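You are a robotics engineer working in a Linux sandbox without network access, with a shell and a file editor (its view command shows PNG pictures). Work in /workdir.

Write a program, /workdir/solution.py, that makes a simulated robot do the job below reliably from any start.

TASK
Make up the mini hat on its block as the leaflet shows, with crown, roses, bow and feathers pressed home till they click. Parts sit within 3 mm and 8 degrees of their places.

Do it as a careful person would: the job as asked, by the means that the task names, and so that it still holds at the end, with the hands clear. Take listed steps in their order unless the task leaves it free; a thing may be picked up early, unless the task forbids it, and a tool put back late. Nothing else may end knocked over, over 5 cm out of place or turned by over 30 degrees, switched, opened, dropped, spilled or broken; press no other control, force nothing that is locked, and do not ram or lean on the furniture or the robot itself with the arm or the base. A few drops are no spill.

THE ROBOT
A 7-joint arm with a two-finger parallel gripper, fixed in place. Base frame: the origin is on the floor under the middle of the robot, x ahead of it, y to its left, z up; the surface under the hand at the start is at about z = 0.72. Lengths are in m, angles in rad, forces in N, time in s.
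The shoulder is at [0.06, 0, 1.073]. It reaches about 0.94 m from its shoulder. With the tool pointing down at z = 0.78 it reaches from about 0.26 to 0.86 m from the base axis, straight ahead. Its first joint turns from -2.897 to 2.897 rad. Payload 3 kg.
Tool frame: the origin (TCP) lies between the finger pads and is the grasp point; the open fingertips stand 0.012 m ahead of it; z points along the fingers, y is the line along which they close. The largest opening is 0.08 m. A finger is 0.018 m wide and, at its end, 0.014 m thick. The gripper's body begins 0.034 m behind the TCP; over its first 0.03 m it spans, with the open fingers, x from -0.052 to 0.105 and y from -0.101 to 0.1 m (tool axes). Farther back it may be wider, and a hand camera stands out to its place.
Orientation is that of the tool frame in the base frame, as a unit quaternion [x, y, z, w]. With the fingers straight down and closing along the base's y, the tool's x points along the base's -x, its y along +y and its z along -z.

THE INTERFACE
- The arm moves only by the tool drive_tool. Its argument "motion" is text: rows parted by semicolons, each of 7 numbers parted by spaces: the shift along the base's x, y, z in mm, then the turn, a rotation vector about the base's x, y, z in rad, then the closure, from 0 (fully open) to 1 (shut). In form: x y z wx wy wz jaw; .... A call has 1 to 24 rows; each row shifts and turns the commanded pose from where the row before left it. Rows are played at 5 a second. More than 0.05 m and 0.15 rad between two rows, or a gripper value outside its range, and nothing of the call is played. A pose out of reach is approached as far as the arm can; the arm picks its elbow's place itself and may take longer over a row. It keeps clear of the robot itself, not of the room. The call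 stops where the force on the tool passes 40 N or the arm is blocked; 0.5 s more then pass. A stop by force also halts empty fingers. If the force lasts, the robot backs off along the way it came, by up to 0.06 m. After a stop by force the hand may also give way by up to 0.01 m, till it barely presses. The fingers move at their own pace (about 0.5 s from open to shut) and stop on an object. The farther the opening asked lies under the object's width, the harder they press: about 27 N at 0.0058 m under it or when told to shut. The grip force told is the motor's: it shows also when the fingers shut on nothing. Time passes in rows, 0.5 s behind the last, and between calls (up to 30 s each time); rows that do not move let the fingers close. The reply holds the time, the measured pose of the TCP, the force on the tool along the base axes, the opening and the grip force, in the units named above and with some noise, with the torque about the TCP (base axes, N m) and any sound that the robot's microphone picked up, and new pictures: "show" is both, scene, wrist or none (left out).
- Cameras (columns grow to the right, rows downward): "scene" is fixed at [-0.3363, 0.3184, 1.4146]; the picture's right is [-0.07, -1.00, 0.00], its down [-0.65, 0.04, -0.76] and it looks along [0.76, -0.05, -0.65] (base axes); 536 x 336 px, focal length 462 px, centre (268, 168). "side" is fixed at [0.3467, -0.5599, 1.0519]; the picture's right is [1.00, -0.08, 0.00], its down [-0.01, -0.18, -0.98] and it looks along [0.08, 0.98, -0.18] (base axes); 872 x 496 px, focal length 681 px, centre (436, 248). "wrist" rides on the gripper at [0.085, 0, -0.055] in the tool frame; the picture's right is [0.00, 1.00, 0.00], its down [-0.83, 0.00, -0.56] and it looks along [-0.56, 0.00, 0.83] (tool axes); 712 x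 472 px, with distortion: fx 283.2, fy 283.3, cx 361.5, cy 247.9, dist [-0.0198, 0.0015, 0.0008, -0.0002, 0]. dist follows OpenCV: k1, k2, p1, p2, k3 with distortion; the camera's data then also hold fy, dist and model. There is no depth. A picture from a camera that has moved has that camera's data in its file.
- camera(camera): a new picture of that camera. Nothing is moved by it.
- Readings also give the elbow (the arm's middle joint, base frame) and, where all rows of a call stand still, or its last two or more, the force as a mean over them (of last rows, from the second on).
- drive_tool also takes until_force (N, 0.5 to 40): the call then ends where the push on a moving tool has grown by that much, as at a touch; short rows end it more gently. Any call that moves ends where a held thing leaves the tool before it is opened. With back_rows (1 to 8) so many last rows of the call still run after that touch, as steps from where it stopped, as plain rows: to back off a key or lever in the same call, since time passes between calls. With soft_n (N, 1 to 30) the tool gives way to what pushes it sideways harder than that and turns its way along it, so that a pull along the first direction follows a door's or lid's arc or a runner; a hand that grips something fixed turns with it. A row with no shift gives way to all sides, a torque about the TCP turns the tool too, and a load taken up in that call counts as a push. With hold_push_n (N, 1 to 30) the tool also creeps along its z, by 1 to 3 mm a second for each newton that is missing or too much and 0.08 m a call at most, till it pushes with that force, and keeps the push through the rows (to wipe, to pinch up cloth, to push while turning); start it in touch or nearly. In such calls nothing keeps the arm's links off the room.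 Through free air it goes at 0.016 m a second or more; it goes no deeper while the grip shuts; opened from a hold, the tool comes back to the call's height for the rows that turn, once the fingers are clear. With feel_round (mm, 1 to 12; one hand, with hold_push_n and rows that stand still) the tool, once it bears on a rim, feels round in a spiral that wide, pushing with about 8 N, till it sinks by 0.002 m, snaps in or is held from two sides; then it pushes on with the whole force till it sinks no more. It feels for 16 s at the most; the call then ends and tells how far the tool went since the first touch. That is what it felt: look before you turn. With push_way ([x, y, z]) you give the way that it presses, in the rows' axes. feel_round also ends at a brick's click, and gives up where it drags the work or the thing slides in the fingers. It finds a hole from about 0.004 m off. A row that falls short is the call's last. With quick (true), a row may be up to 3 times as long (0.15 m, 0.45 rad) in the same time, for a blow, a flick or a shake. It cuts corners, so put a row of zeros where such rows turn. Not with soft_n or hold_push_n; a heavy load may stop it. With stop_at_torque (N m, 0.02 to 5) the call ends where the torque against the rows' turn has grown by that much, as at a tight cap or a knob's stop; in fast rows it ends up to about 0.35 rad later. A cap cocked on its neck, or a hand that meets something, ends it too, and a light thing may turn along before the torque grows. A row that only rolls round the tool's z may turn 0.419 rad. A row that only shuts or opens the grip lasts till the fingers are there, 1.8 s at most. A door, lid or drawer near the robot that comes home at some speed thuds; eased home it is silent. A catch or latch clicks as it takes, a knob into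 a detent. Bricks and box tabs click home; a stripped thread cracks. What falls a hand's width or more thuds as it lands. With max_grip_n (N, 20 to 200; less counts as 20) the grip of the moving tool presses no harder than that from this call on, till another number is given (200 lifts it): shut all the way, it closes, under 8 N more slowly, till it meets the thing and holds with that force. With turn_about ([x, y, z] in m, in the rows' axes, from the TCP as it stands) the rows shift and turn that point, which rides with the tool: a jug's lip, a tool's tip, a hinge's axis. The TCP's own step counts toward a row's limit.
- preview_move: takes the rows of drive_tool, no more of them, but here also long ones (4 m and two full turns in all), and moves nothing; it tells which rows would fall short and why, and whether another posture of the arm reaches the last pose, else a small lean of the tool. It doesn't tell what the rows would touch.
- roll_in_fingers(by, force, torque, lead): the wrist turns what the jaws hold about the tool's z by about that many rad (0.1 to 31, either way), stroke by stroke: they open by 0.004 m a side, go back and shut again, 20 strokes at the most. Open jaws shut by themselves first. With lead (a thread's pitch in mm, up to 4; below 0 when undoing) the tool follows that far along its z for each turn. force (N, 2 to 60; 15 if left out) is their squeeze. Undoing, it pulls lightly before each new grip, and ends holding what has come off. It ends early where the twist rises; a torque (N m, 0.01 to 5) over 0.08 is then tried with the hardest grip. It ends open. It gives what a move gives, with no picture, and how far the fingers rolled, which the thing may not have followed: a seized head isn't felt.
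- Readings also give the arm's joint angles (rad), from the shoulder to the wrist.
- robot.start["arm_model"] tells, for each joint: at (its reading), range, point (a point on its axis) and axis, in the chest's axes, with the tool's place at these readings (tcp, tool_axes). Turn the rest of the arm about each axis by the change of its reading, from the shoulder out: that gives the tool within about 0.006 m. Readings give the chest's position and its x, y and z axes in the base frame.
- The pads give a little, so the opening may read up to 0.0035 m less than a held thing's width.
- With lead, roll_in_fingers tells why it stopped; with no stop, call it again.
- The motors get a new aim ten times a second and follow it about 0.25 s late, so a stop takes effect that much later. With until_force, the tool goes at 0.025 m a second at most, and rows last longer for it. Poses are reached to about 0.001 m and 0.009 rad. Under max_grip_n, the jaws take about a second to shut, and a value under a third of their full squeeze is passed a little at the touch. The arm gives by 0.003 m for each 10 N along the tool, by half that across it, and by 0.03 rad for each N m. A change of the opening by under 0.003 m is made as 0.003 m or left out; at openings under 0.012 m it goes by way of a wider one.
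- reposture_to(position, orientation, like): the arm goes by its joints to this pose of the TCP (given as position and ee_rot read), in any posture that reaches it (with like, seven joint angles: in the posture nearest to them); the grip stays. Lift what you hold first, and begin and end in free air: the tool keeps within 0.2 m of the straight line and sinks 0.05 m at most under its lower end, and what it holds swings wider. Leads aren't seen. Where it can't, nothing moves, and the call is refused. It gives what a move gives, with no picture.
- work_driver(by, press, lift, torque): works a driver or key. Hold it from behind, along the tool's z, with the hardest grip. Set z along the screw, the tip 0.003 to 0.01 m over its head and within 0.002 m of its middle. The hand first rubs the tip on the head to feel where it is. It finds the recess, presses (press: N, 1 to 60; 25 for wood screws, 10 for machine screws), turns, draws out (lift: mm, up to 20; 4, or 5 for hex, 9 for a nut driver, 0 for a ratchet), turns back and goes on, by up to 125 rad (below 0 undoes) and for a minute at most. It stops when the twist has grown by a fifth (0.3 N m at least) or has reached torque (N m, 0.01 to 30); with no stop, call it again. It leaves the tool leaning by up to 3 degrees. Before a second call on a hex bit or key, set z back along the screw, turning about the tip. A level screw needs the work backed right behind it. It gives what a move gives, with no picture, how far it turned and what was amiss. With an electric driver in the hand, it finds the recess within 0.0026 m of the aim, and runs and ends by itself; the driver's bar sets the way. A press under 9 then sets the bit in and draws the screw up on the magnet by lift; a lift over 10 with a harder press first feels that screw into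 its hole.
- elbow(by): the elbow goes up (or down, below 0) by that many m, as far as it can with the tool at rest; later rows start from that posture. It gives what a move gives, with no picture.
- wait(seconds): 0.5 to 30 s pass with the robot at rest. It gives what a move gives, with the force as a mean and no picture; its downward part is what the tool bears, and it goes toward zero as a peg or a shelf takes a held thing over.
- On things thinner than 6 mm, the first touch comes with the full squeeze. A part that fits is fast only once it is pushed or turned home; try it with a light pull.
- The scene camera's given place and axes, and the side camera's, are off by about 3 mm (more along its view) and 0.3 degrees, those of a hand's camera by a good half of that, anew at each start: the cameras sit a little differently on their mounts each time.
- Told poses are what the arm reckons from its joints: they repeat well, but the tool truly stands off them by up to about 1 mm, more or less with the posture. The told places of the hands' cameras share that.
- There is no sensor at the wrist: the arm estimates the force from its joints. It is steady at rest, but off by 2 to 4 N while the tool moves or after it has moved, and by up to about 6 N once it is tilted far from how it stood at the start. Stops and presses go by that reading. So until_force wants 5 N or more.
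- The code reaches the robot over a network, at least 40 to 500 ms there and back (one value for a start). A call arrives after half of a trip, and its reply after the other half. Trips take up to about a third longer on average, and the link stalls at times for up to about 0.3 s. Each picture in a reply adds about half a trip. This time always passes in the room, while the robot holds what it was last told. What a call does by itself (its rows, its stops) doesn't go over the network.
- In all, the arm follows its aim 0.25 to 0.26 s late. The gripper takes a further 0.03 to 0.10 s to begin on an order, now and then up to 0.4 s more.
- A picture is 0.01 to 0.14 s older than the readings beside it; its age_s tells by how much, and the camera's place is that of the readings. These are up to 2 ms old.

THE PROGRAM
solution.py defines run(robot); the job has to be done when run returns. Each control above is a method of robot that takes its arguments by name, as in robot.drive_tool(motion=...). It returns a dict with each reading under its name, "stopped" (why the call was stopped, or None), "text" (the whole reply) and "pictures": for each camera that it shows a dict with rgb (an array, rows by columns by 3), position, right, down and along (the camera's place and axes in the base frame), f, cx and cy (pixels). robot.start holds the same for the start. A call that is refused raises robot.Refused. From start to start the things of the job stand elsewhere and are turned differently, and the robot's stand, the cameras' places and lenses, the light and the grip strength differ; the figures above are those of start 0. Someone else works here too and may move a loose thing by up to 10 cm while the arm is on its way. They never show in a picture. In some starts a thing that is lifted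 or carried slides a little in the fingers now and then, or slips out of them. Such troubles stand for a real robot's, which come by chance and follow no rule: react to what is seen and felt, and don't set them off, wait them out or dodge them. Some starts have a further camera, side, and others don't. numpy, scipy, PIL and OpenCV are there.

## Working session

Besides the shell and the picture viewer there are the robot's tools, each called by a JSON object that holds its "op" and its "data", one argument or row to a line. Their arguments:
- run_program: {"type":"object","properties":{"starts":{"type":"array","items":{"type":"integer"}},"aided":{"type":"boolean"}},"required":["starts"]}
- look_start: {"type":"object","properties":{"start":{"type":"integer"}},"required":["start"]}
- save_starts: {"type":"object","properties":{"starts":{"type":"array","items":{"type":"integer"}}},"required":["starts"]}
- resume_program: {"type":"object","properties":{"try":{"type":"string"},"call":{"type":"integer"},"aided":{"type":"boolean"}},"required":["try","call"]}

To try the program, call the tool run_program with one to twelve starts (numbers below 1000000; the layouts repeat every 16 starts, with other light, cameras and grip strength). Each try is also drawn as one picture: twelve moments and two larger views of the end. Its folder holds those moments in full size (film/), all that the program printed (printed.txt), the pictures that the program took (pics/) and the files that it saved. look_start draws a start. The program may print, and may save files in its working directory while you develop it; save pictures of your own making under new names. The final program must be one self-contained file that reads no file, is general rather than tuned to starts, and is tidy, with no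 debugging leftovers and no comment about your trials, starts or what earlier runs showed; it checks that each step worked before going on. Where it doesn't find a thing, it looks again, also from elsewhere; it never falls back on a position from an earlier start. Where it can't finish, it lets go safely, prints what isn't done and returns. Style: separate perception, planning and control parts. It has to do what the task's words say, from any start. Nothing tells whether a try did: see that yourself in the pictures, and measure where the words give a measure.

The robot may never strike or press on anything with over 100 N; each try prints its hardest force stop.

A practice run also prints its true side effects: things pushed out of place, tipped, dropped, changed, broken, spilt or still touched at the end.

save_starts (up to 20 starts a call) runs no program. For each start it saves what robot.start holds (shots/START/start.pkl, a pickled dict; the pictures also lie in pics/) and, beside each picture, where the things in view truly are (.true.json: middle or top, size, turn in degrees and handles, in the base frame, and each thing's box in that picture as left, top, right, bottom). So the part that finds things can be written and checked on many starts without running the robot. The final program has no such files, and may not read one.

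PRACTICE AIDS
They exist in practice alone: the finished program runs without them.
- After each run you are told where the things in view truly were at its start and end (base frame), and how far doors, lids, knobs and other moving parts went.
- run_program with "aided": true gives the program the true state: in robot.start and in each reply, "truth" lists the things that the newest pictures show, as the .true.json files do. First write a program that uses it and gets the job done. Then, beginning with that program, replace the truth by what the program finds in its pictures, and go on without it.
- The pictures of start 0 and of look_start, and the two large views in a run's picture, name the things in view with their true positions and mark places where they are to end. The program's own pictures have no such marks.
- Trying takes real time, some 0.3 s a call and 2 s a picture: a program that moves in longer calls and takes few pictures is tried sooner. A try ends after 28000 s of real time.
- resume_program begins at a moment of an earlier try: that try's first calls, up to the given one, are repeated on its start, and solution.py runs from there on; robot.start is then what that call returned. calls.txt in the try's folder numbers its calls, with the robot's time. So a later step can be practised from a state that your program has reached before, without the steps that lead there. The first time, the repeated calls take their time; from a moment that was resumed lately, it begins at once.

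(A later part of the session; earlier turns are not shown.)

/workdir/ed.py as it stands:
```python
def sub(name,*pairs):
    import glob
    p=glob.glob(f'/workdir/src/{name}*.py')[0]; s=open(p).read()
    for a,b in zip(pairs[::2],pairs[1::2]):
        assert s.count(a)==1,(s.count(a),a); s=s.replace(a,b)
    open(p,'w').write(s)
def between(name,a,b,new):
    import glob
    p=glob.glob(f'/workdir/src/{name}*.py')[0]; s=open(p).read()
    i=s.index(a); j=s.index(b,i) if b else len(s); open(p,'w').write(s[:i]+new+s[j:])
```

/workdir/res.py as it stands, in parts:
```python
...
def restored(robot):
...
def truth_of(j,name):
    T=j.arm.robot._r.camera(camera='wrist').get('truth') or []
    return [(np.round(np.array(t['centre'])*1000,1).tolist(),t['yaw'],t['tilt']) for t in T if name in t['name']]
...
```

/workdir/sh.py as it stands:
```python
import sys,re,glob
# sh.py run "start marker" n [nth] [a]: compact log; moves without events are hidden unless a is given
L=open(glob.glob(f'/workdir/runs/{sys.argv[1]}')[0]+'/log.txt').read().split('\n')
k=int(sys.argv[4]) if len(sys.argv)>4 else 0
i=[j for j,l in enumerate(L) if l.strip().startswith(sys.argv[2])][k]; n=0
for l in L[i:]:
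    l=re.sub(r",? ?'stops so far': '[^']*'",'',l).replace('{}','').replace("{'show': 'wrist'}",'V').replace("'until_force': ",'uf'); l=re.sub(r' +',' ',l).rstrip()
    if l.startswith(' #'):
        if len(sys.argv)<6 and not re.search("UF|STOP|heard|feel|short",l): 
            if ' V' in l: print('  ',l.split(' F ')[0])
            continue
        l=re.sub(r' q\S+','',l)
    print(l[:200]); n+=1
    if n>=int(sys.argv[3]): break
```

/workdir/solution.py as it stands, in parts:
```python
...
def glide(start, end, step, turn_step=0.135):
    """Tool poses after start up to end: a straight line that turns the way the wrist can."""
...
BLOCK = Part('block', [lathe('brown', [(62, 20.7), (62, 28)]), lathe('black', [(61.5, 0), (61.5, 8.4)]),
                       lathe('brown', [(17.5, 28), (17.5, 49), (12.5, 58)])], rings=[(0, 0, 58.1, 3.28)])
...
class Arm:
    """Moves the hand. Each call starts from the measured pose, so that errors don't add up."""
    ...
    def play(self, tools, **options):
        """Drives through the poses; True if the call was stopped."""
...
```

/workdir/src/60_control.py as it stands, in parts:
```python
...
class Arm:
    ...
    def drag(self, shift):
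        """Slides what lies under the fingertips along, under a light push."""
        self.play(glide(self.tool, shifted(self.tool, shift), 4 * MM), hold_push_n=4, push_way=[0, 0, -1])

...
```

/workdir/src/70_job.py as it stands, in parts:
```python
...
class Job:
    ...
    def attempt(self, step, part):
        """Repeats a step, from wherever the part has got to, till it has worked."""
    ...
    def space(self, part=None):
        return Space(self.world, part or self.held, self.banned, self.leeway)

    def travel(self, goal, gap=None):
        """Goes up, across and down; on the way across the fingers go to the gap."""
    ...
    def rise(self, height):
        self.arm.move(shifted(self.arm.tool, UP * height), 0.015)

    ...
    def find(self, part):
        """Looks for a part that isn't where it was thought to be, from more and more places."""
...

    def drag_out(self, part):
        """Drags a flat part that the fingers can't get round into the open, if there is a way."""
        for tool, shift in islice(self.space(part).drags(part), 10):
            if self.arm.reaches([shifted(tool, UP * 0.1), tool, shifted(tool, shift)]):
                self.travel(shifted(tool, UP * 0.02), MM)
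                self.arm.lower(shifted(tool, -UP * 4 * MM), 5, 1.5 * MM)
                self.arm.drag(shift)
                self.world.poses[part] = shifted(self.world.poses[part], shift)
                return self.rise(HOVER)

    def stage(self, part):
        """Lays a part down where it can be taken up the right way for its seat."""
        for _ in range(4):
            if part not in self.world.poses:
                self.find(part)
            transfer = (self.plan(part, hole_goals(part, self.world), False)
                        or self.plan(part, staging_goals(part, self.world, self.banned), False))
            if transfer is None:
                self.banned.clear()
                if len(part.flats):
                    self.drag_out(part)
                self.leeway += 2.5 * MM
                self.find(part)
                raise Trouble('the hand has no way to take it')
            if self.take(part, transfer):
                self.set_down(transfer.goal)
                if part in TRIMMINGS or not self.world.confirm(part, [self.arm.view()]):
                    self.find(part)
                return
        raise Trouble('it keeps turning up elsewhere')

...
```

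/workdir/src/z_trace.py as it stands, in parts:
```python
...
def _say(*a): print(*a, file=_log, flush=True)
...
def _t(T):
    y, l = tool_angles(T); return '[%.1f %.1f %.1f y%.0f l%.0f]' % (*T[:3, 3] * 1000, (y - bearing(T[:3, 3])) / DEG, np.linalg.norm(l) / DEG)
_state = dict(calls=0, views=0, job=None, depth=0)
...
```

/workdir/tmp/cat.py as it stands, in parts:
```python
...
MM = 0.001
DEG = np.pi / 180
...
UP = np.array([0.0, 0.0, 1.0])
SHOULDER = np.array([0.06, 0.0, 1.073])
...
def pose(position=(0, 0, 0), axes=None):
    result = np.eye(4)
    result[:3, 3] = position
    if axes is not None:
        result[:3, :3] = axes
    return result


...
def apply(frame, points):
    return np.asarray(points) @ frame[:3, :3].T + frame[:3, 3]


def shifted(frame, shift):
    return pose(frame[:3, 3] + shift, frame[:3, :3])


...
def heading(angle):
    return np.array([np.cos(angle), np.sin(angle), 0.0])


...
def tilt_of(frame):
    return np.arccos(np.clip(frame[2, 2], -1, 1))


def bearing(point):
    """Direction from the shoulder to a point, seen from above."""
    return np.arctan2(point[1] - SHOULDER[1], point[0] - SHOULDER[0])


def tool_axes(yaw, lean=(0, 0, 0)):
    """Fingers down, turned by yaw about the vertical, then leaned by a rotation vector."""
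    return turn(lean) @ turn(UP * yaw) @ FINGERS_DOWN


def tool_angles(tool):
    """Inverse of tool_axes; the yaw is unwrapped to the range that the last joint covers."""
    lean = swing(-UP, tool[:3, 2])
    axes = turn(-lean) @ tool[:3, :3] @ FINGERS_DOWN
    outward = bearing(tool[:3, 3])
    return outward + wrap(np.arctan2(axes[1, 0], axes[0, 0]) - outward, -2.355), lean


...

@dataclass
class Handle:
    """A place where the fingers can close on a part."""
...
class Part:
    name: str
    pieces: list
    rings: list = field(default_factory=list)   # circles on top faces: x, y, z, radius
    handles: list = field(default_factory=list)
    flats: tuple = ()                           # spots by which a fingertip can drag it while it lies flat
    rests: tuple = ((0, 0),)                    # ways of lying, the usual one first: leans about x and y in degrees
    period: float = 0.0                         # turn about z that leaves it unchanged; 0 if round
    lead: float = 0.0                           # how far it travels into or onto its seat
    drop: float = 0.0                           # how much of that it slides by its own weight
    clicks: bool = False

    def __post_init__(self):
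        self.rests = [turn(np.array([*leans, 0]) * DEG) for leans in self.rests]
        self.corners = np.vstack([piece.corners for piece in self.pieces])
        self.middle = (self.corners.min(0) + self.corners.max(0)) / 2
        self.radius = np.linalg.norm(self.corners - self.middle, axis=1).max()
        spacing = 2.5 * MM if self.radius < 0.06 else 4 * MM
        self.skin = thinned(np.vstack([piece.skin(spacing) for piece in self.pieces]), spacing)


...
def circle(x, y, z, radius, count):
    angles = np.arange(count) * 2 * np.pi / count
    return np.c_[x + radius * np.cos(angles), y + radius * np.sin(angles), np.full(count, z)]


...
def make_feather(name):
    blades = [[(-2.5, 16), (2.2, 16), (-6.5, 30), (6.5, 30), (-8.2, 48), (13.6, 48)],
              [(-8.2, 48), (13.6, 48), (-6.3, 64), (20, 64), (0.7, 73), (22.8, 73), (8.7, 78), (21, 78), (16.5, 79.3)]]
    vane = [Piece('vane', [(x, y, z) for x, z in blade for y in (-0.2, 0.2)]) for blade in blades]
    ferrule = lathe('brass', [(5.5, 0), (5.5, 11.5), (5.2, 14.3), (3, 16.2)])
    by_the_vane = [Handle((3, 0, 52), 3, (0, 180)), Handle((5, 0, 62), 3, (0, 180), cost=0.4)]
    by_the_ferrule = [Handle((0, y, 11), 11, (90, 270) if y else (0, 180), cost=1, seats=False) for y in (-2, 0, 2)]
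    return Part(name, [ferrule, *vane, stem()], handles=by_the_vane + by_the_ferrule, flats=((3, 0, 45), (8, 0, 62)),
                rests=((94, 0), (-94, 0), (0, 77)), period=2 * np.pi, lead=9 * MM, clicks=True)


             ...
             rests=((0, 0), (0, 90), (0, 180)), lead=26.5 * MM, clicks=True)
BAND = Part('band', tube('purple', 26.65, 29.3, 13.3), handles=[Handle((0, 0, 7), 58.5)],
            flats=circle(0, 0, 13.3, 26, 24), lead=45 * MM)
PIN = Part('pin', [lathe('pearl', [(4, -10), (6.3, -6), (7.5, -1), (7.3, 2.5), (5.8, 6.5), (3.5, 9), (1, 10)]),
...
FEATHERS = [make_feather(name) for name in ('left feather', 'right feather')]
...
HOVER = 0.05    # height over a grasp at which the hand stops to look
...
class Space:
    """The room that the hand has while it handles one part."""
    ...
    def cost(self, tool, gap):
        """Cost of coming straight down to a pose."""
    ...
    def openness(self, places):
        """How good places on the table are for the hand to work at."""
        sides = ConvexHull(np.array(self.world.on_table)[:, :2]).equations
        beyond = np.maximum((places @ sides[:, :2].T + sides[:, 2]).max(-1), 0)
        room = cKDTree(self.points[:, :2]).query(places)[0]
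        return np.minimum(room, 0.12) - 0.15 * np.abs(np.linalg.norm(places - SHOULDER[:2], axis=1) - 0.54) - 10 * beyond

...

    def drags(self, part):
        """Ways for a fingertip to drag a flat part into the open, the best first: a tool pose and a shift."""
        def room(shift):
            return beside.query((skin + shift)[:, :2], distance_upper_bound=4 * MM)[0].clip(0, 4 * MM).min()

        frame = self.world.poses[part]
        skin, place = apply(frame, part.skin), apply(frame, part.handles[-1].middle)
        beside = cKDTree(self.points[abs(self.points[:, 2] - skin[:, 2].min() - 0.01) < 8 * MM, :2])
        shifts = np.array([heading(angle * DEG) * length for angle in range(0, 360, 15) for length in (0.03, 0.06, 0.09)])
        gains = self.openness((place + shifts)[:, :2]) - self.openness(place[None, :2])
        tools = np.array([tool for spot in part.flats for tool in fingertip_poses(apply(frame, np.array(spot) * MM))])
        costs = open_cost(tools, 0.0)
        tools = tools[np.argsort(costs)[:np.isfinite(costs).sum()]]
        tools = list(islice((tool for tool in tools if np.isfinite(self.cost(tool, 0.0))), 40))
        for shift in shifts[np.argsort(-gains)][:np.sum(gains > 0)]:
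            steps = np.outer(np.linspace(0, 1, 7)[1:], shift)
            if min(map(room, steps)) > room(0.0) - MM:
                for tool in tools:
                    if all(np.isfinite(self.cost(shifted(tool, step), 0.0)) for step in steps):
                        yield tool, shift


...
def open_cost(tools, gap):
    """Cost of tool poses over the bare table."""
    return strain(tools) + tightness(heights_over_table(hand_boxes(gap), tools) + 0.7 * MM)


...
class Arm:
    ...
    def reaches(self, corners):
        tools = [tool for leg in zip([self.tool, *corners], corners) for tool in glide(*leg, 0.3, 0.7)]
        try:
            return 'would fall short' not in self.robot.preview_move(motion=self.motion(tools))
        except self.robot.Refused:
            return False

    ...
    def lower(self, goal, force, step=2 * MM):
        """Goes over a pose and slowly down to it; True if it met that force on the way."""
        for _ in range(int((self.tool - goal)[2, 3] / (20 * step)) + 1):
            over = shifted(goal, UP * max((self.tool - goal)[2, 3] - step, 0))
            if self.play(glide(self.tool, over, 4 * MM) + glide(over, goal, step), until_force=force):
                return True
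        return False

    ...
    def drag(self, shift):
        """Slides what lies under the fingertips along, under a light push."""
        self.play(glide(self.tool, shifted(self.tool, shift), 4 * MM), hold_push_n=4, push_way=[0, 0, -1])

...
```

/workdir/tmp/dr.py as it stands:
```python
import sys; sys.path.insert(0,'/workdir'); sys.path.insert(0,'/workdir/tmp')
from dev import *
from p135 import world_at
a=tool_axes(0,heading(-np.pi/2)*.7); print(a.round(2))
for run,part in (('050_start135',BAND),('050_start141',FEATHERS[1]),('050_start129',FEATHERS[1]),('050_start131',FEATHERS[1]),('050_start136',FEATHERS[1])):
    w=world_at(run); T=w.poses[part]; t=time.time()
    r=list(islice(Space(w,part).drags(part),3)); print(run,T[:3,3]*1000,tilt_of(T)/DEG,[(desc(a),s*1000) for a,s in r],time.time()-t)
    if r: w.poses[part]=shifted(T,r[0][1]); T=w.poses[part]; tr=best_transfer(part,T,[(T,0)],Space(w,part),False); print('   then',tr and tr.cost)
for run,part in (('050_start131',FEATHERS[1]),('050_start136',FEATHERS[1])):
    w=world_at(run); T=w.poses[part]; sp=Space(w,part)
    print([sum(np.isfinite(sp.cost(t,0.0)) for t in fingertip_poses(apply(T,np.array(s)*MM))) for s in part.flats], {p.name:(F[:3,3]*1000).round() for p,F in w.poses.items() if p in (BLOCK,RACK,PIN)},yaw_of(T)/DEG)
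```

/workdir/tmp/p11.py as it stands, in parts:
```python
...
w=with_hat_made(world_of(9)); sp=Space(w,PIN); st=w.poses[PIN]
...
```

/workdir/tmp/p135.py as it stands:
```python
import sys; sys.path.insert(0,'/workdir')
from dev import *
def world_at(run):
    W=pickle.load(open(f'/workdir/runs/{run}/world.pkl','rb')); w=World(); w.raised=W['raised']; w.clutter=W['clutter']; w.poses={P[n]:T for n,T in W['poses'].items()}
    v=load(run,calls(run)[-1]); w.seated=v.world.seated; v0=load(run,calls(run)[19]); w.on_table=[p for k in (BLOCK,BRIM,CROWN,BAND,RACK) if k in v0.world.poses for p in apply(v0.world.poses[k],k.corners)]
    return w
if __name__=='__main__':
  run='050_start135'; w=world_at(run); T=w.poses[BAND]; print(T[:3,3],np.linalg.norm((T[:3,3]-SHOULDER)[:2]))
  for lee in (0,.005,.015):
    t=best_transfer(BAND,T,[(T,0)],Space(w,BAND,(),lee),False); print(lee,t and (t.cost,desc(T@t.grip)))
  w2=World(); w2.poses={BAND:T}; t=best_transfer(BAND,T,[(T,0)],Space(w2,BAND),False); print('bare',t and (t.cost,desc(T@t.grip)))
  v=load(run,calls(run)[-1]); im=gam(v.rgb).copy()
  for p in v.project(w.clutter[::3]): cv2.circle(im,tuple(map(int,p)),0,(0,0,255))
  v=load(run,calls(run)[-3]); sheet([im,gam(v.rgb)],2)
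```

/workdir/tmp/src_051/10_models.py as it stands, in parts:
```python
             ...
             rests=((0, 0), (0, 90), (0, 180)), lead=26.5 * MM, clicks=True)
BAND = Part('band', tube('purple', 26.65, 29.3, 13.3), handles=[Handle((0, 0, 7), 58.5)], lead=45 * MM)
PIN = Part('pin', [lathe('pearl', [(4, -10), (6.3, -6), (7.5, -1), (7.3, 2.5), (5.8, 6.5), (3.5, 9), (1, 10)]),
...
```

```bash
cd /workdir && python sh.py '055*' '> mount' 90 0 | grep -v '^    #' | cut -c1-200
```

```text
> mount right feather
 plan None (0.0s)
> stage right feather
 plan None (0.1s)
 plan None (0.1s)
> drag_out right feather
 #478 867s [560.1 177.1 737.7 y120 l0] F [-1.0, -0.3, 0.6] g0.0 {uf5} UF
> find right feather
 confirm rack True [669.9 193.9 720.0 y-38.7 t0.0] m0.75(s0.77 c0.96 n212) err(-0.1 1.9 0.0) true y-39 t0 (0.2s)
 search right feather [638.5 107.5 764.0 y-78.9 t0.0] m0.12 (3.3s)
 find_again right feather True [533.1 149.3 726.2 y-8.9 t94.0] err(-0.3 -0.2 -1.2) true y-9 t94 (20.2s)
!! right feather: the hand has no way to take it
> mount right feather
 plan None (0.0s)
> stage right feather
 plan None (0.1s)
 plan None (0.2s)
> drag_out right feather
 #494 925s [543.1 192.9 737.9 y40 l0] F [-0.4, -0.2, -1.0] g0.0 {uf5} UF
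> find right feather
 confirm rack True [670.0 194.0 720.0 y-38.6 t0.0] m0.78(s0.80 c0.96 n202) err(0.0 2.0 0.0) true y-39 t0 (0.2s)
 search right feather [637.7 108.4 764.0 y12.5 t0.0] m0.12 (3.3s)
 find_again right feather True [515.8 167.9 726.2 y-4.8 t94.0] err(-0.0 0.3 -1.2) true y-5 t94 (18.5s)
!! right feather: the hand has no way to take it
> mount right feather
 plan None (0.0s)
> stage right feather
 plan None (0.1s)
 plan right feather cost 8.6 h[ 0. -2. 11.] grip [0. 0. 8.] at [516.7 179.6 735.4 y64 l4] to [322.8 520.2 735.4 y87 l4] (0.1s)
> take right feather
 confirm right feather True [516.1 168.8 726.3 y-4.9 t94.0] m0.61(s0.66 c0.85 n101) err(0.4 1.1 -1.2) true y-5 t94 (0.1s)
 held right feather m0.15(s0.19 c0.61 n95) d[-5.9 -0.2 80.5] r[-0. 0.1 0.1]; m0.57(s0.62 c0.84 n53) d[ 0.1 -0.1 -2.6] r[0.1 0.1 0.1]; err(0.2 -0.3 -0.1) true y-4 t94
> set_down
 #522 1000s [323.5 520.1 734.1 y86 l4] F [-0.9, -0.7, 0.3] g10.6 {uf6} UF
> release
> find right feather
 search right feather [589.6 141.9 764.0 y-83.7 t0.0] m0.01 (2.1s)
 find_again right feather True [332.7 514.9 726.2 y59.3 t94.0] err(-0.7 0.1 -1.2) true y61 t94 (20.8s)
 plan None (0.0s)
> stage right feather
 plan right feather cost 5.9 h[ 0. -2. 11.] grip [-4. 0. 8.] at [320.5 522.1 736.1 y86 l49] to [637.3 94.1 781.5 y81 l45] (0.3s)
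> take right feather
 confirm right feather True [334.9 515.4 726.2 y60.9 t94.0] m0.43(s0.47 c0.83 n105) err(0.9 -0.2 -1.2) true y61 t94 (0.2s)
 held right feather m0.22(s0.30 c0.54 n77) d[-60.4 -0.1 52.5] r[-0.1 -0. 0.1]; m0.42(s0.51 c0.68 n62) d[-0.3 -0.1 -0.4] r[-1.2 -0.9 1.3]; err(0.2 0.5 -2.1) true y59 t92
> set_down
 held right feather m0.07(s0.15 c0.21 n156) d[56.6 1. 56.5] r[ 0.1 0. -0.2]; m0.43(s0.62 c0.49 n53) d[ 0. -0.1 0. ] r[-0. 2. 0.3]; err(1.2 2.8 -0.6) true y8 t2
 #551 1069s [637.5 93.4 784.8 y81 l45] F [-0.2, -1.6, -0.9] g10.8 {uf5} UF
 #554 1073s [636.7 94.4 783.4 y81 l46] F [-0.8, -0.3, -2.1] g10.8 {uf5} UF
 #555 1090s [637.1 94.6 779.3 y80 l45] F [-1.9, 1.7, 6.5] g10.8 {'hold_push_n': 8, 'feel_round': 4, 'push_way': [0, 0, -1]} {'the tool went since the first touch': [0.0001, 0.0004, 0.0]}
 find_hole [-0.1 0.9 -0. ] (0.0s)
 #556 1091s [637.3 94.2 779.5 y82 l45] F [0.3, -0.6, -1.2] g11.0 {uf6} UF
> release
> find right feather
> withdraw
 confirm rack True [671.5 193.2 720.0 y-39.4 t0.0] m0.67(s0.70 c0.93 n248) err(-0.5 1.2 0.0) true y-40 t0 (0.2s)
 search right feather [637.4 104.6 764.0 y16.3 t0.0] m0.54 (3.2s)
 find_again right feather True [637.4 104.6 764.0 y16.3 t0.0] err(0.4 1.7 0.1) true y13 t0 (3.4s)
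 plan right feather cost 0.3 h[ 3. 0. 52.] grip [0. 0. 0.] at [640.3 105.5 816.0 y6 l0] to [544.3 388.7 814.1 y-1 l0] (0.0s)
> take right feather
 confirm right feather True [637.6 103.8 764.0 y13.5 t0.0] m0.54(s0.66 c0.67 n125) err(0.7 0.5 0.2) true y13 t0 (0.1s)
 held right feather m0.21(s0.27 c0.57 n37) d[-0.2 -0. 6.6] r[ 0. -0.3 -0. ]; m0.62(s0.72 c0.76 n39) d[-0. 0. -0.6] r[0.4 0.7 0.2]; err(0.7 1.3 -0.5) true y13 t1
> line_up right feather
 held right feather m0.26(s0.38 c0.49 n35) d[ 0. -0.2 10.2] r[ 0.2 0. -0. ]; m0.64(s0.76 c0.71 n39) d[-0. 0. 0.1] r[ 0.3 -0. 0. ]; err(-0.7 0.8 0.2) true y38 t0
 confirm brim True [527.0 336.8 748.1 y37.0 t0.2] m0.60(s0.69 c0.74 n142) err(-0.9 0.8 0.2) true y38 t0 (0.2s)
> insert right feather
 find_hole [ 0.3 0.5 -0. ] (0.0s)
 #591 1145s [545.2 388.7 814.3 y-2 l0] F [-2.0, 0.0, 3.7] g2.6 {uf7} {'heard': 'snap'}
> release
 confirm_seated right feather True [543.2 386.5 762.7 y38.7 t0.2] off [0.1 0.3 0.6] m0.66(s0.74 c0.79 n121) err(-1.1 1.2 -0.1) true y36 t0 (0.1s)
```

```bash
cd /workdir && sed -i 's/hold_push_n=4, push_way/hold_push_n=6, push_way/' src/60_control.py && C=$(sed -n '/> take band/,$p' runs/049_start221/log.txt | grep -m1 "'show'" | sed 's/ *#\([0-9]*\).*/\1/'); echo $C; cat > tmp/e5.py <<'EOF'
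def run(robot):
    global fingertip_poses
    j=restored(robot); w=j.world
    w.on_table+=[w.poses[BAND][:3,3]+heading(a)*.12 for a in range(7)]
    _say(truth_of(j,'band'))
    f=fingertip_poses
    for least in (0,40):
        fingertip_poses=lambda p:[t for t in f(p) if np.linalg.norm(tool_angles(t)[1])>=least*DEG]
        tool,shift=next(j.space(BAND).drags(BAND),(None,None))
        if tool is None:
            Space.openness=lambda s,p: -np.linalg.norm(p-SHOULDER[:2],axis=1); tool,shift=next(j.space(BAND).drags(BAND),(None,None))
        _say('plan',tool is not None and _t(tool),shift)
        j.drag_out(BAND); _say(truth_of(j,'band'))
        j.find(BAND)
    j.attempt(j.mount,BAND)
EOF
python res.py 049_start221 $C tmp/e5.py
```

```text
123
```

{"op": "resume_program", "data": {
  "try": "049_start221",
  "call": 123,
  "aided": true
}}

```text
start 221: the program ran to its end; ended at 312 s after 62 calls; force stops 0; side effects: none; picture: runs/056_start221/film.png
truly, at the start (base frame, m): hat block middle [0.529, 0.336, 0.749], turned 113.0 degrees; straw hat brim middle [0.273, 0.527, 0.729], turned 136.0 degrees; hat band middle [0.393, 0.62, 0.726], turned -99.0 degrees; pearl hatpin middle [0.799, 0.259, 0.725], turned -156.0 degrees; straw hat crown middle [0.646, 0.394, 0.743], turned 141.0 degrees; hat feather middle [0.709, 0.277, 0.799], turned -39.0 degrees; hat rose middle [0.636, 0.104, 0.769], turned -39.0 degrees; hat rose middle [0.628, 0.188, 0.769], turned -39.0 degrees; hat rose middle [0.59, 0.141, 0.769], turned -39.0 degrees; hat bow middle [0.674, 0.15, 0.768], turned -39.0 degrees; hat feather middle [0.756, 0.239, 0.799], turned -39.0 degrees; trimmings block middle [0.67, 0.192, 0.742], turned -39.0 degrees
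truly, at the end (base frame, m): hat block middle [0.529, 0.336, 0.749], turned 113.0 degrees; straw hat brim middle [0.529, 0.335, 0.757], turned 21.0 degrees; hat band middle [0.529, 0.335, 0.759], turned -44.0 degrees; pearl hatpin middle [0.799, 0.259, 0.725], turned -156.0 degrees; straw hat crown middle [0.529, 0.335, 0.775], turned -153.0 degrees; hat feather middle [0.709, 0.277, 0.799], turned -39.0 degrees; hat rose middle [0.636, 0.104, 0.769], turned -39.0 degrees; hat rose middle [0.628, 0.188, 0.769], turned -39.0 degrees; hat rose middle [0.59, 0.141, 0.769], turned -39.0 degrees; hat bow middle [0.674, 0.15, 0.768], turned -39.0 degrees; hat feather middle [0.756, 0.239, 0.799], turned -39.0 degrees; trimmings block middle [0.67, 0.192, 0.742], turned -39.0 degrees; mini hat leaflet middle [0.685, 0.572, 0.853], turned -45.0 degrees
```

```bash
cd /workdir && grep -v "^   #.*g[0-9.]* q[-0-9.]*    $" runs/056*/log.txt | cut -c1-200 | head -40
```

```text
[([393.0, 620.0, 726.0], -99.0, 0)]
plan [378.0 598.4 744.3 y40 l0] [-0.045      -0.07794229  0.        ]
> drag_out band
   #127 211s [378.0 598.5 745.1 y40 l0] F [0.5, 0.9, 2.3] g0.0 q0.05  {'until_force': 5} UF 
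   #128 216s [333.4 522.7 732.2 y40 l0] F [4.9, 7.2, 4.6] g0.0 q0.06  {'hold_push_n': 6, 'push_way': [0, 0, -1]}  
[]
> find band
   #134 223s [313.4 481.0 896.3 y0 l0] F [-0.2, 3.9, -0.1] g0.0 q0.03  {'show': 'wrist'}  
   #137 227s [393.6 491.5 896.3 y76 l0] F [1.2, 0.5, -1.5] g0.0 q0.14  {'show': 'wrist'}  
   #140 232s [275.7 552.3 896.3 y-76 l0] F [1.2, 0.9, 0.6] g0.0 q-0.17  {'show': 'wrist'}  
  search band [356.3 561.6 720.0 y0.0 t0.0] m0.69 (1.0s)
  find_again band True [356.3 561.6 720.0 y0.0 t0.0]  (1.0s)
plan [362.4 589.3 749.3 y159 l42] [-1.65327318e-17 -9.00000000e-02  0.00000000e+00]
> drag_out band
   #145 248s [363.0 589.7 749.2 y159 l42] F [-2.6, 1.9, 1.9] g0.0 q-0.46  {'until_force': 5} UF 
   #146 250s [363.5 567.2 744.3 y160 l42] F [-0.9, 2.5, 1.1] g0.0 q-0.27  {'hold_push_n': 6, 'push_way': [0, 0, -1]}  {'out of reach, approached as far as the arm can': 'row 6 (row 6: joint 6 at its e
[([358.0, 561.0, 726.0], 40.0, 180)]
> find band
   #151 259s [318.9 413.3 896.1 y0 l0] F [1.5, 2.3, 0.5] g0.0 q-0.51  {'show': 'wrist'}  
   #154 263s [398.9 416.3 897.5 y77 l0] F [-0.3, 1.3, -0.6] g0.0 q-0.40  {'show': 'wrist'}  
   #157 268s [288.5 486.6 897.4 y-77 l0] F [1.2, 0.9, -1.2] g0.0 q-0.67  {'show': 'wrist'}  
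  search band [357.2 561.9 720.0 y0.0 t0.0] m0.63 (0.9s)
  find_again band True [357.2 561.9 720.0 y0.0 t0.0] err(-0.8 0.9 0.7) true y40 t180 (0.9s)
> mount band
> withdraw
   #159 273s [289.2 485.9 998.3 y-77 l0] F [1.3, 1.3, -0.9] g0.0 q-0.20 reposture_to   
   #160 274s [289.2 485.9 998.0 y-77 l0] F [1.2, 1.6, -0.9] g0.0 q-0.20 reposture_to   
   #161 276s [289.2 485.9 998.1 y-77 l0] F [1.2, 1.3, -0.9] g0.0 q-0.20 reposture_to   
   #162 277s [289.2 485.9 998.1 y-77 l0] F [1.3, 1.4, -1.1] g0.0 q-0.20 reposture_to   
   #163 278s [289.2 485.9 998.1 y-77 l0] F [1.4, 1.5, -0.8] g0.0 q-0.20 reposture_to   
  plan band cost 1.3 h[0. 0. 7.] grip [0. 0. 8.] at [357.2 561.9 735.0 y43 l0] to [529.5 335.8 767.1 y-15 l0] (1.1s)
> take band
   #167 287s [357.7 561.8 785.1 y43 l0] F [0.8, 1.5, 1.6] g72.5 q-0.04  {'show': 'wrist'}  
  confirm band True [357.3 561.1 720.0 y0.0 t0.0] m0.80(s0.80 c1.00 n242) err(-0.7 0.1 0.7) true y40 t180 (0.1s)
   #169 290s [356.9 561.1 738.9 y43 l0] F [0.6, 1.5, 0.9] g72.5 q-0.02  {'until_force': 7}  
   #170 292s [356.8 561.1 735.1 y43 l0] F [0.8, 1.3, 1.2] g72.5 q-0.02  {'until_force': 7}  
   #173 295s [357.8 560.6 765.0 y43 l0] F [1.3, 3.6, -1.5] g57.5 q-0.02  {'show': 'wrist'}  
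  held band m0.12(s0.23 c0.29 n298) d[ 0.2 -0.1 13.8] r[ 0.  -0.2 -0. ]; m0.74(s0.74 c0.99 n256) d[-0.7 -0.1 -0.2] r[-0.1 -1.   0.1]; err(-0.2 0.1 -0.4) true y40 t180
> line_up band
   #177 302s [528.8 334.9 828.2 y-15 l1] F [1.4, 1.6, 0.2] g57.5 q-0.36  {'show': 'wrist'}  
```

```bash
cd /workdir && python - <<'EOF'
from ed import *
sub('10', """    flats: tuple = ()                           # spots by which a fingertip can drag it while it lies flat
""", "", " flats=((3, 0, 45), (8, 0, 62)),", "", """handles=[Handle((0, 0, 7), 58.5)],
            flats=circle(0, 0, 13.3, 26, 24), lead=45 * MM)""", "handles=[Handle((0, 0, 7), 58.5)], lead=45 * MM)")
between('50', "    def drags(self, part):", "@dataclass\nclass Transfer", '''    def drags(self, feather):
        """Ways to drag a lying feather into the open by its vane, the best first: a tool pose and a shift."""
        def room(shift):
            return min(beside.query((skin + shift)[:, :2])[0].min(), 4 * MM)

        frame = self.world.poses[feather]
        skin, ferrule = apply(frame, feather.skin), apply(frame, feather.pieces[0].middle)
        beside = cKDTree(self.points[abs(self.points[:, 2] - ferrule[2] - 4 * MM) < 8 * MM, :2])
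        tools = [tool for spot in ((3, 0, 45), (8, 0, 62)) for tool in fingertip_poses(apply(frame, np.array(spot) * MM))]
        tools = sorted((tool for tool in tools if np.isfinite(open_cost(tool, 0.0) + self.cost(tool, 0.0))), key=strain)
        shifts = np.array([heading(angle * DEG) * length for angle in range(0, 360, 15) for length in (0.03, 0.06, 0.09)])
        gains = self.openness((ferrule + shifts)[:, :2]) - self.openness(ferrule[None, :2])
        for shift in shifts[np.argsort(-gains)][:np.sum(gains > 0)]:
            steps = np.outer(np.linspace(0, 1, 7)[1:], shift)
            if min(map(room, steps)) > room(0.0) - MM:
                for tool in tools:
                    if all(np.isfinite(self.cost(shifted(tool, step), 0.0)) for step in steps):
                        yield tool, shift


def fingertip_poses(point):
    """Tool poses that set the lowest place of the shut fingertips on a point."""
    outward = bearing(point)
    for lean in (0, 15, 25):
        for yaw in range(-100, 181, 20):
            axes = tool_axes(outward + yaw * DEG, heading(outward - np.pi / 2) * lean * DEG)
            lowest = np.array([*np.clip(-10 * axes[2, :2], -1, 1) * (8, 12), 11]) * MM
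            yield pose(point - axes @ lowest, axes)


''')
between('70', "    def drag_out(self, part):", "    def stage(self, part):", '''    def drag_out(self, feather):
        """Drags a fallen feather that the fingers can't get round into the open, if there is a way."""
        for tool, shift in islice(self.space(feather).drags(feather), 10):
            if self.arm.reaches([shifted(tool, UP * 0.1), tool, shifted(tool, shift)]):
                self.travel(shifted(tool, UP * 0.02), MM)
                self.arm.lower(shifted(tool, -UP * 4 * MM), 5, 1.5 * MM)
                self.arm.drag(shift)
                self.world.poses[feather] = shifted(self.world.poses[feather], shift)
                return self.rise(HOVER)

''')
sub('70', "                if len(part.flats):\n", "                if part in FEATHERS and tilt_of(self.world.poses[part]) > 85 * DEG:\n")
EOF
sed -i "s/(('050_start135',BAND),/(/" tmp/dr.py; sed -i '/^for run,part in (($/d' tmp/dr.py; head -9 tmp/dr.py > tmp/x && mv tmp/x tmp/dr.py; python tmp/dr.py
```

```text
  File "/workdir/tmp/dr.py", line 9
    for run,part in (('050_start131',FEATHERS[1]),('050_start136',FEATHERS[1])):
IndentationError: expected an indented block after 'for' statement on line 9
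```

```bash
cd /workdir && head -8 tmp/dr.py > tmp/x && mv tmp/x tmp/dr.py; python tmp/dr.py; cat > src/t_inject3.py <<'EOF'

_state['cap'] = 2200
_move, _plan = Arm.move, {}
def _dropping_move(arm, goal, step=0.04):
    j = _state['job']; part = j.held
    if 'rng' not in _plan and BLOCK in j.world.poses:
        rng = _plan['rng'] = np.random.default_rng(int(abs(j.world.poses[BLOCK][0, 3]) * 1e7))
        _plan['victims'] = {FEATHERS[rng.integers(2)]}
    if part in _plan.get('victims', ()) and arm.holds and np.linalg.norm((goal - arm.tool)[:2, 3]) > 0.05:
        _plan['victims'].remove(part)
        way = glide(arm.tool, goal, 0.01); f = _plan['rng'].uniform(0, 1)
        with suppress(Trouble): _move(arm, way[int(f * len(way))], step)
        _say('!! DROP', part.name, 'at %.2f' % f, _t(arm.tool))
        arm.robot.drive_tool(motion=';'.join(['0 0 0 0 0 0 %.3f' % max(0, 1 - (arm.gap + 0.008) / 0.08)] * 3))
        arm.play([arm.tool] * 4)
    return _move(arm, goal, step)
Arm.move = _dropping_move
EOF
cat src/[0-9]*.py src/z_trace.py src/t_inject3.py > solution.py; python -m py_compile solution.py
```

```text
[[-0.76 -0.    0.64]
 [ 0.    1.    0.  ]
 [-0.64  0.   -0.76]]
050_start141 [548.4  135.22 725.79] 76.99999999999999 [('r0.54 y40 t0', array([-42.43,  42.43,   0.  ])), ('r0.54 y60 t0', array([-42.43,  42.43,   0.  ])), ('r0.54 y79 t0', array([-42.43,  42.43,   0.  ]))] 1.8484928607940674
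   then 0.9505194705656556
050_start129 [207.81 568.57 726.02] 94.05752782576394 [('r0.61 y39 t0', array([ 15.53, -57.96,   0.  ])), ('r0.61 y60 t0', array([ 15.53, -57.96,   0.  ])), ('r0.61 y20 t0', array([ 15.53, -57.96,   0.  ]))] 0.4996204376220703
   then 2.2306783600978504
050_start131 [399.47 263.78 758.29] 94.0 [] 1.021876573562622
050_start136 [676.13 371.27 725.79] 76.99999999999999 [('r0.74 y180 t25', array([ 45.  , -77.94,   0.  ])), ('r0.74 y180 t25', array([ 30.  , -51.96,   0.  ])), ('r0.74 y180 t25', array([ 15.  , -25.98,   0.  ]))] 1.095963954925537
   then 0.6965431405695569
```

{"op": "run_program", "data": {
  "starts": [240,241,242,243,244,245],
  "aided": true
}}

```text
start 240: the program crashed; ended at 2200 s after 1199 calls; force stops 0; side effects: ht plume on the floor; picture: runs/057_start240/film.png
truly, at the start (base frame, m): hat block middle [0.374, 0.213, 0.749], turned -43.0 degrees; straw hat brim middle [0.195, 0.391, 0.729], turned -80.0 degrees; hat band middle [0.275, 0.565, 0.726], turned 63.0 degrees; pearl hatpin middle [0.4, 0.526, 0.725], turned -23.0 degrees; straw hat crown middle [0.53, 0.323, 0.743], turned -170.0 degrees; hat feather middle [0.645, 0.272, 0.799], turned -43.0 degrees; hat rose middle [0.562, 0.104, 0.769], turned -43.0 degrees; hat rose middle [0.559, 0.189, 0.769], turned -43.0 degrees; hat rose middle [0.518, 0.145, 0.769], turned -43.0 degrees; hat bow middle [0.603, 0.148, 0.768], turned -43.0 degrees; hat feather middle [0.689, 0.232, 0.799], turned -43.0 degrees; trimmings block middle [0.601, 0.191, 0.742], turned -43.0 degrees; mini hat leaflet middle [0.579, 0.536, 0.853], turned -45.0 degrees
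truly, at the end (base frame, m): hat block middle [0.374, 0.213, 0.749], turned -43.0 degrees; straw hat brim middle [0.373, 0.213, 0.757], turned 48.0 degrees; hat band middle [0.374, 0.212, 0.759], turned 36.0 degrees; pearl hatpin middle [0.4, 0.526, 0.725], turned -23.0 degrees; straw hat crown middle [0.373, 0.213, 0.775], turned 132.0 degrees; hat feather middle [0.327, 0.207, 0.798], turned 49.0 degrees; hat rose middle [0.349, 0.167, 0.767], turned 47.0 degrees; hat rose middle [0.393, 0.165, 0.767], turned 47.0 degrees; hat rose middle [0.423, 0.197, 0.767], turned 47.0 degrees; hat bow middle [0.417, 0.241, 0.766], turned -132.0 degrees; hat feather middle [0.923, -0.007, 0.004], turned -124.0 degrees; trimmings block middle [0.601, 0.191, 0.742], turned -43.0 degrees; mini hat leaflet middle [0.579, 0.536, 0.853], turned -45.0 degrees
lipped out of the fingers
right feather: the hand has no way to take it
right feather: the hand has no way to take it
Traceback (most recent call last):
  File "solution.py", line 1889, in run
    try: _run(_Robot(robot))
         ~~~~^^^^^^^^^^^^^^^
  File "solution.py", line 1807, in run
    job.work()
    ~~~~~~~~^^
  File "solution.py", line 1476, in work
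    self.attempt(self.mount, part)
    ~~~~~~~~~~~~^^^^^^^^^^^^^^^^^^
  File "solution.py", line 1485, in attempt
    return step(part)
  File "solution.py", line 1852, in g
    t0 = _tm.process_time(); r = f(s, *a, **k)
                                 ~^^^^^^^^^^^^
  File "solution.py", line 1714, in mount
    self.stage(part)
    ~~~~~~~~~~^^^^^^
  File "solution.py", line 1852, in g
    t0 = _tm.process_time(); r = f(s, *a, **k)
                                 ~^^^^^^^^^^^^
  File "solution.py", line 1698, in stage
    self.find(part)
    ~~~~~~~~~^^^^^^
  File "solution.py", line 1852, in g
    t0 = _tm.process_time(); r = f(s, *a, **k)
                                 ~^^^^^^^^^^^^
  File "solution.py", line 1583, in find
    if self.look_for(part, [np.minimum(place, (1, 1, TABLE_Z + 0.05)) for place in places], 3):
       ~~~~~~~~~~~~~^^^^^^^^^^^^^^^^^^^^^^^^^^^^^^^^^^^^^^^^^^^^^^^^^^^^^^^^^^^^^^^^^^^^^^^^^^
  File "solution.py", line 1575, in look_for
    if found_at(place) or part in hunches and found_at(hunches.pop(part)):
       ~~~~~~~~^^^^^^^
  File "solution.py", line 1569, in found_at
    views = self.look_round(place, count, part)
  File "solution.py", line 1563, in look_round
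    views.append(self.arm.view())
                 ~~~~~~~~~~~~~^^
  File "solution.py", line 1874, in _logged_view
    v = _view(s); j = _state['job']; _state['views'] += 1
  File "solution.py", line 1448, in view
    self.play([self.tool], show='wrist')
    ~~~~~~~~~^^^^^^^^^^^^^^^^^^^^^^^^^^^
  File "solution.py", line 1372, in play
    self.reply = self.robot.drive_tool(motion=self.motion(tools), **options)
                 ~~~~~~~~~~~~~~~~~~~~~^^^^^^^^^^^^^^^^^^^^^^^^^^^^^^^^^^^^^^
  File "solution.py", line 1830, in call
    if r.get('t', 0) > _state.get('cap', 1150): raise SystemError('dev cap')
                                                ^^^^^^^^^^^^^^^^^^^^^^^^^^^^
SystemError: dev cap

start 241: the program ran to its end; ended at 1116 s after 473 calls; force stops 0; side effects: none; picture: runs/057_start241/film.png
truly, at the start (base frame, m): hat block middle [0.425, 0.431, 0.749], turned -3.0 degrees; straw hat brim middle [0.207, 0.518, 0.729], turned 65.0 degrees; hat band middle [0.282, 0.736, 0.726], turned -78.0 degrees; pearl hatpin middle [0.376, 0.264, 0.725], turned 114.0 degrees; straw hat crown middle [0.309, 0.311, 0.743], turned 33.0 degrees; hat feather middle [0.617, 0.365, 0.799], turned -46.0 degrees; hat rose middle [0.523, 0.202, 0.769], turned -46.0 degrees; hat rose middle [0.525, 0.287, 0.769], turned -46.0 degrees; hat rose middle [0.482, 0.246, 0.769], turned -46.0 degrees; hat bow middle [0.566, 0.244, 0.768], turned -46.0 degrees; hat feather middle [0.658, 0.322, 0.799], turned -46.0 degrees; trimmings block middle [0.567, 0.286, 0.742], turned -46.0 degrees
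truly, at the end (base frame, m): hat block middle [0.425, 0.431, 0.749], turned -3.0 degrees; straw hat brim middle [0.425, 0.431, 0.757], turned 50.0 degrees; hat band middle [0.425, 0.431, 0.759], turned -163.0 degrees; pearl hatpin middle [0.376, 0.264, 0.725], turned 114.0 degrees; straw hat crown middle [0.425, 0.431, 0.775], turned 68.0 degrees; hat feather middle [0.531, 0.463, 0.742], turned -69.0 degrees; hat rose middle [0.403, 0.383, 0.767], turned 50.0 degrees; hat rose middle [0.447, 0.384, 0.767], turned 50.0 degrees; hat rose middle [0.475, 0.418, 0.767], turned 50.0 degrees; hat bow middle [0.467, 0.461, 0.766], turned -127.0 degrees; hat feather middle [0.379, 0.422, 0.798], turned 50.0 degrees; trimmings block middle [0.567, 0.287, 0.742], turned -46.0 degrees; mini hat leaflet middle [0.559, 0.621, 0.853], turned -46.0 degrees
right feather: it slipped out of the fingers
right feather: the hand has no way to take it
right feather: the hand has no way to take it
right feather: the hand has no way to take it
right feather: the hand has no way to take it
right feather: the hand has no way to take it
right feather: the hand has no way to take it
right feather: the hand has no way to take it
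right feather: the hand has no way to take it
Stopped: gave up on the right feather. Not done: right feather, pin

start 242: the program ran to its end; ended at 919 s after 377 calls; force stops 0; side effects: none; picture: runs/057_start242/film.png
truly, at the start (base frame, m): hat block middle [0.316, 0.468, 0.749], turned -165.0 degrees; straw hat brim middle [0.046, 0.618, 0.729], turned -139.0 degrees; hat band middle [0.122, 0.494, 0.726], turned 72.0 degrees; pearl hatpin middle [0.229, 0.315, 0.725], turned 39.0 degrees; straw hat crown middle [0.185, 0.388, 0.743], turned 73.0 degrees; hat feather middle [0.498, 0.42, 0.799], turned -50.0 degrees; hat rose middle [0.395, 0.263, 0.769], turned -50.0 degrees; hat rose middle [0.402, 0.348, 0.769], turned -50.0 degrees; hat rose middle [0.356, 0.309, 0.769], turned -50.0 degrees; hat bow middle [0.441, 0.302, 0.768], turned -50.0 degrees; hat feather middle [0.537, 0.374, 0.799], turned -50.0 degrees; little balloon middle [-0.103, 0.689, 0.763], turned -45.0 degrees; little balloon middle [-0.06, 0.732, 0.763], turned -45.0 degrees; little balloon middle [-0.018, 0.774, 0.763], turned -45.0 degrees; brass pole middle [-0.147, 0.733, 0.788], turned -45.0 degrees; brass pole middle [-0.104, 0.776, 0.788], turned -45.0 degrees
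truly, at the end (base frame, m): hat block middle [0.316, 0.468, 0.749], turned -165.0 degrees; straw hat brim middle [0.315, 0.468, 0.757], turned 61.0 degrees; hat band middle [0.315, 0.467, 0.759], turned 13.0 degrees; pearl hatpin middle [0.229, 0.315, 0.725], turned 39.0 degrees; straw hat crown middle [0.315, 0.468, 0.775], turned 149.0 degrees; hat feather middle [0.499, 0.42, 0.799], turned -50.0 degrees; hat rose middle [0.303, 0.417, 0.767], turned 61.0 degrees; hat rose middle [0.346, 0.426, 0.767], turned 62.0 degrees; hat rose middle [0.367, 0.464, 0.767], turned 61.0 degrees; hat bow middle [0.352, 0.505, 0.766], turned -119.0 degrees; hat feather middle [0.428, 0.432, 0.724], turned 116.0 degrees; trimmings block middle [0.445, 0.344, 0.742], turned -50.0 degrees; mini hat leaflet middle [0.478, 0.653, 0.853], turned -45.0 degrees
left feather: it slipped out of the fingers
left feather: the hand has no way to take it
left feather: the hand has no way to take it
left feather: the hand has no way to take it
left feather: the hand has no way to take it
left feather: the hand has no way to take it
left feather: the hand has no way to take it
left feather: the hand has no way to take it
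left feather: the hand has no way to take it
Stopped: gave up on the left feather. Not done: left feather, right feather, pin

start 243: the program crashed; ended at 2203 s after 1064 calls; force stops 0; side effects: none; picture: runs/057_start243/film.png
truly, at the start (base frame, m): hat block middle [0.446, 0.291, 0.749], turned 160.0 degrees; straw hat brim middle [0.158, 0.485, 0.729], turned 160.0 degrees; hat band middle [0.28, 0.34, 0.726], turned -177.0 degrees; pearl hatpin middle [0.54, 0.381, 0.725], turned 144.0 degrees; straw hat crown middle [0.344, 0.442, 0.743], turned -11.0 degrees; hat feather middle [0.607, 0.245, 0.799], turned -42.0 degrees; hat rose middle [0.527, 0.076, 0.769], turned -42.0 degrees; hat rose middle [0.522, 0.16, 0.769], turned -42.0 degrees; hat rose middle [0.482, 0.115, 0.769], turned -42.0 degrees; hat bow middle [0.567, 0.12, 0.768], turned -42.0 degrees; hat feather middle [0.652, 0.205, 0.799], turned -42.0 degrees; trimmings block middle [0.564, 0.163, 0.742], turned -42.0 degrees; mini hat leaflet middle [0.596, 0.532, 0.853], turned -45.0 degrees
truly, at the end (base frame, m): hat block middle [0.446, 0.291, 0.749], turned 160.0 degrees; straw hat brim middle [0.446, 0.291, 0.757], turned 37.0 degrees; hat band middle [0.446, 0.291, 0.759], turned 100.0 degrees; pearl hatpin middle [0.54, 0.381, 0.725], turned 144.0 degrees; straw hat crown middle [0.446, 0.291, 0.775], turned -49.0 degrees; hat feather middle [0.66, 0.243, 0.754], turned 151.0 degrees; hat rose middle [0.414, 0.25, 0.767], turned 37.0 degrees; hat rose middle [0.457, 0.24, 0.767], turned 37.0 degrees; hat rose middle [0.492, 0.267, 0.767], turned 37.0 degrees; hat bow middle [0.494, 0.311, 0.766], turned -143.0 degrees; hat feather middle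 [0.399, 0.294, 0.798], turned 37.0 degrees; trimmings block middle [0.564, 0.163, 0.742], turned -42.0 degrees
work
    self.attempt(self.mount, part)
    ~~~~~~~~~~~~^^^^^^^^^^^^^^^^^^
  File "solution.py", line 1485, in attempt
    return step(part)
  File "solution.py", line 1852, in g
    t0 = _tm.process_time(); r = f(s, *a, **k)
                                 ~^^^^^^^^^^^^
  File "solution.py", line 1714, in mount
    self.stage(part)
    ~~~~~~~~~~^^^^^^
  File "solution.py", line 1852, in g
    t0 = _tm.process_time(); r = f(s, *a, **k)
                                 ~^^^^^^^^^^^^
  File "solution.py", line 1698, in stage
    self.find(part)
    ~~~~~~~~~^^^^^^
  File "solution.py", line 1852, in g
    t0 = _tm.process_time(); r = f(s, *a, **k)
                                 ~^^^^^^^^^^^^
  File "solution.py", line 1586, in find
    if part not in self.world.poses and not self.look_for(part, search_places(self.middle), 2):
                                            ~~~~~~~~~~~~~^^^^^^^^^^^^^^^^^^^^^^^^^^^^^^^^^^^^^
  File "solution.py", line 1575, in look_for
    if found_at(place) or part in hunches and found_at(hunches.pop(part)):
                                              ~~~~~~~~^^^^^^^^^^^^^^^^^^^
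  File "solution.py", line 1569, in found_at
    views = self.look_round(place, count, part)
  File "solution.py", line 1558, in look_round
    self.straighten()
    ~~~~~~~~~~~~~~~^^
  File "solution.py", line 1529, in straighten
    self.withdraw()
    ~~~~~~~~~~~~~^^
  File "solution.py", line 1852, in g
    t0 = _tm.process_time(); r = f(s, *a, **k)
                                 ~^^^^^^^^^^^^
  File "solution.py", line 1525, in withdraw
    self.rise(np.clip(SURVEY_Z - self.arm.tool[2, 3], 0, 0.1))
    ~~~~~~~~~^^^^^^^^^^^^^^^^^^^^^^^^^^^^^^^^^^^^^^^^^^^^^^^^^
  File "solution.py", line 1520, in rise
    self.arm.move(shifted(self.arm.tool, UP * height), 0.015)
    ~~~~~~~~~~~~~^^^^^^^^^^^^^^^^^^^^^^^^^^^^^^^^^^^^^^^^^^^^
  File "solution.py", line 1909, in _dropping_move
    return _move(arm, goal, step)
  File "solution.py", line 1403, in move
    if self.play(glide(self.tool, goal, step)):
       ~~~~~~~~~^^^^^^^^^^^^^^^^^^^^^^^^^^^^^^
  File "solution.py", line 1372, in play
    self.reply = self.robot.drive_tool(motion=self.motion(tools), **options)
                 ~~~~~~~~~~~~~~~~~~~~~^^^^^^^^^^^^^^^^^^^^^^^^^^^^^^^^^^^^^^
  File "solution.py", line 1830, in call
    if r.get('t', 0) > _state.get('cap', 1150): raise SystemError('dev cap')
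                                                ^^^^^^^^^^^^^^^^^^^^^^^^^^^^
SystemError: dev cap

start 244: the program ran to its end; ended at 733 s after 409 calls; force stops 0; side effects: none; picture: runs/057_start244/film.png
truly, at the start (base frame, m): hat block middle [0.362, 0.442, 0.749], turned 82.0 degrees; straw hat brim middle [0.155, 0.55, 0.729], turned -90.0 degrees; hat band middle [0.257, 0.692, 0.726], turned -168.0 degrees; pearl hatpin middle [0.551, 0.194, 0.725], turned -65.0 degrees; straw hat crown middle [0.287, 0.317, 0.743], turned -145.0 degrees; hat feather middle [0.542, 0.384, 0.799], turned -41.0 degrees; hat rose middle [0.464, 0.213, 0.769], turned -41.0 degrees; hat rose middle [0.458, 0.298, 0.769], turned -41.0 degrees; hat rose middle [0.418, 0.253, 0.769], turned -41.0 degrees; hat bow middle [0.503, 0.259, 0.768], turned -41.0 degrees; hat feather middle [0.587, 0.345, 0.799], turned -41.0 degrees; trimmings block middle [0.5, 0.301, 0.742], turned -41.0 degrees
truly, at the end (base frame, m): hat block middle [0.362, 0.442, 0.749], turned 82.0 degrees; straw hat brim middle [0.361, 0.443, 0.757], turned 26.0 degrees; hat band middle [0.361, 0.442, 0.759], turned 83.0 degrees; pearl hatpin middle [0.361, 0.443, 0.79], turned -137.0 degrees; straw hat crown middle [0.361, 0.443, 0.775], turned -134.0 degrees; hat feather middle [0.393, 0.491, 0.798], turned 26.0 degrees; hat rose middle [0.322, 0.408, 0.767], turned 26.0 degrees; hat rose middle [0.363, 0.391, 0.767], turned 26.0 degrees; hat rose middle [0.402, 0.41, 0.767], turned 27.0 degrees; hat bow middle [0.412, 0.453, 0.766], turned -159.0 degrees; hat feather middle [0.316, 0.453, 0.798], turned 26.0 degrees; trimmings block middle [0.499, 0.301, 0.742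], turned -41.0 degrees; mini hat leaflet middle [0.571, 0.596, 0.853], turned -45.0 degrees
left feather: it slipped out of the fingers
left feather: the hand has no way to take it
The hat is made up.

start 245: the program ran to its end; ended at 795 s after 436 calls; force stops 0; side effects: none; picture: runs/057_start245/film.png
truly, at the start (base frame, m): hat block middle [0.194, 0.453, 0.749], turned 126.0 degrees; straw hat brim middle [-0.032, 0.419, 0.729], turned 19.0 degrees; hat band middle [0.022, 0.6, 0.726], turned 105.0 degrees; pearl hatpin middle [0.308, 0.378, 0.725], turned -28.0 degrees; straw hat crown middle [0.249, 0.596, 0.743], turned 56.0 degrees; hat feather middle [0.361, 0.625, 0.799], turned 22.0 degrees; hat rose middle [0.476, 0.477, 0.769], turned 22.0 degrees; hat rose middle [0.398, 0.511, 0.769], turned 22.0 degrees; hat rose middle [0.42, 0.455, 0.769], turned 22.0 degrees; hat bow middle [0.454, 0.533, 0.768], turned 22.0 degrees; hat feather middle [0.416, 0.647, 0.799], turned 22.0 degrees; trimmings block middle [0.415, 0.55, 0.742], turned 22.0 degrees
truly, at the end (base frame, m): hat block middle [0.194, 0.453, 0.749], turned 126.0 degrees; straw hat brim middle [0.193, 0.452, 0.757], turned 74.0 degrees; hat band middle [0.194, 0.452, 0.759], turned 60.0 degrees; pearl hatpin middle [0.193, 0.452, 0.79], turned -93.0 degrees; straw hat crown middle [0.193, 0.452, 0.775], turned -19.0 degrees; hat feather middle [0.155, 0.426, 0.798], turned 75.0 degrees; hat rose middle [0.193, 0.4, 0.767], turned 75.0 degrees; hat rose middle [0.233, 0.419, 0.767], turned 74.0 degrees; hat rose middle [0.245, 0.461, 0.767], turned 74.0 degrees; hat bow middle [0.22, 0.497, 0.766], turned 75.0 degrees; hat feather middle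 [0.178, 0.508, 0.798], turned 74.0 degrees; trimmings block middle [0.415, 0.55, 0.742], turned 22.0 degrees; mini hat leaflet middle [0.18, 0.789, 0.853], turned 0.0 degrees
right feather: it slipped out of the fingers
The hat is made up.
```

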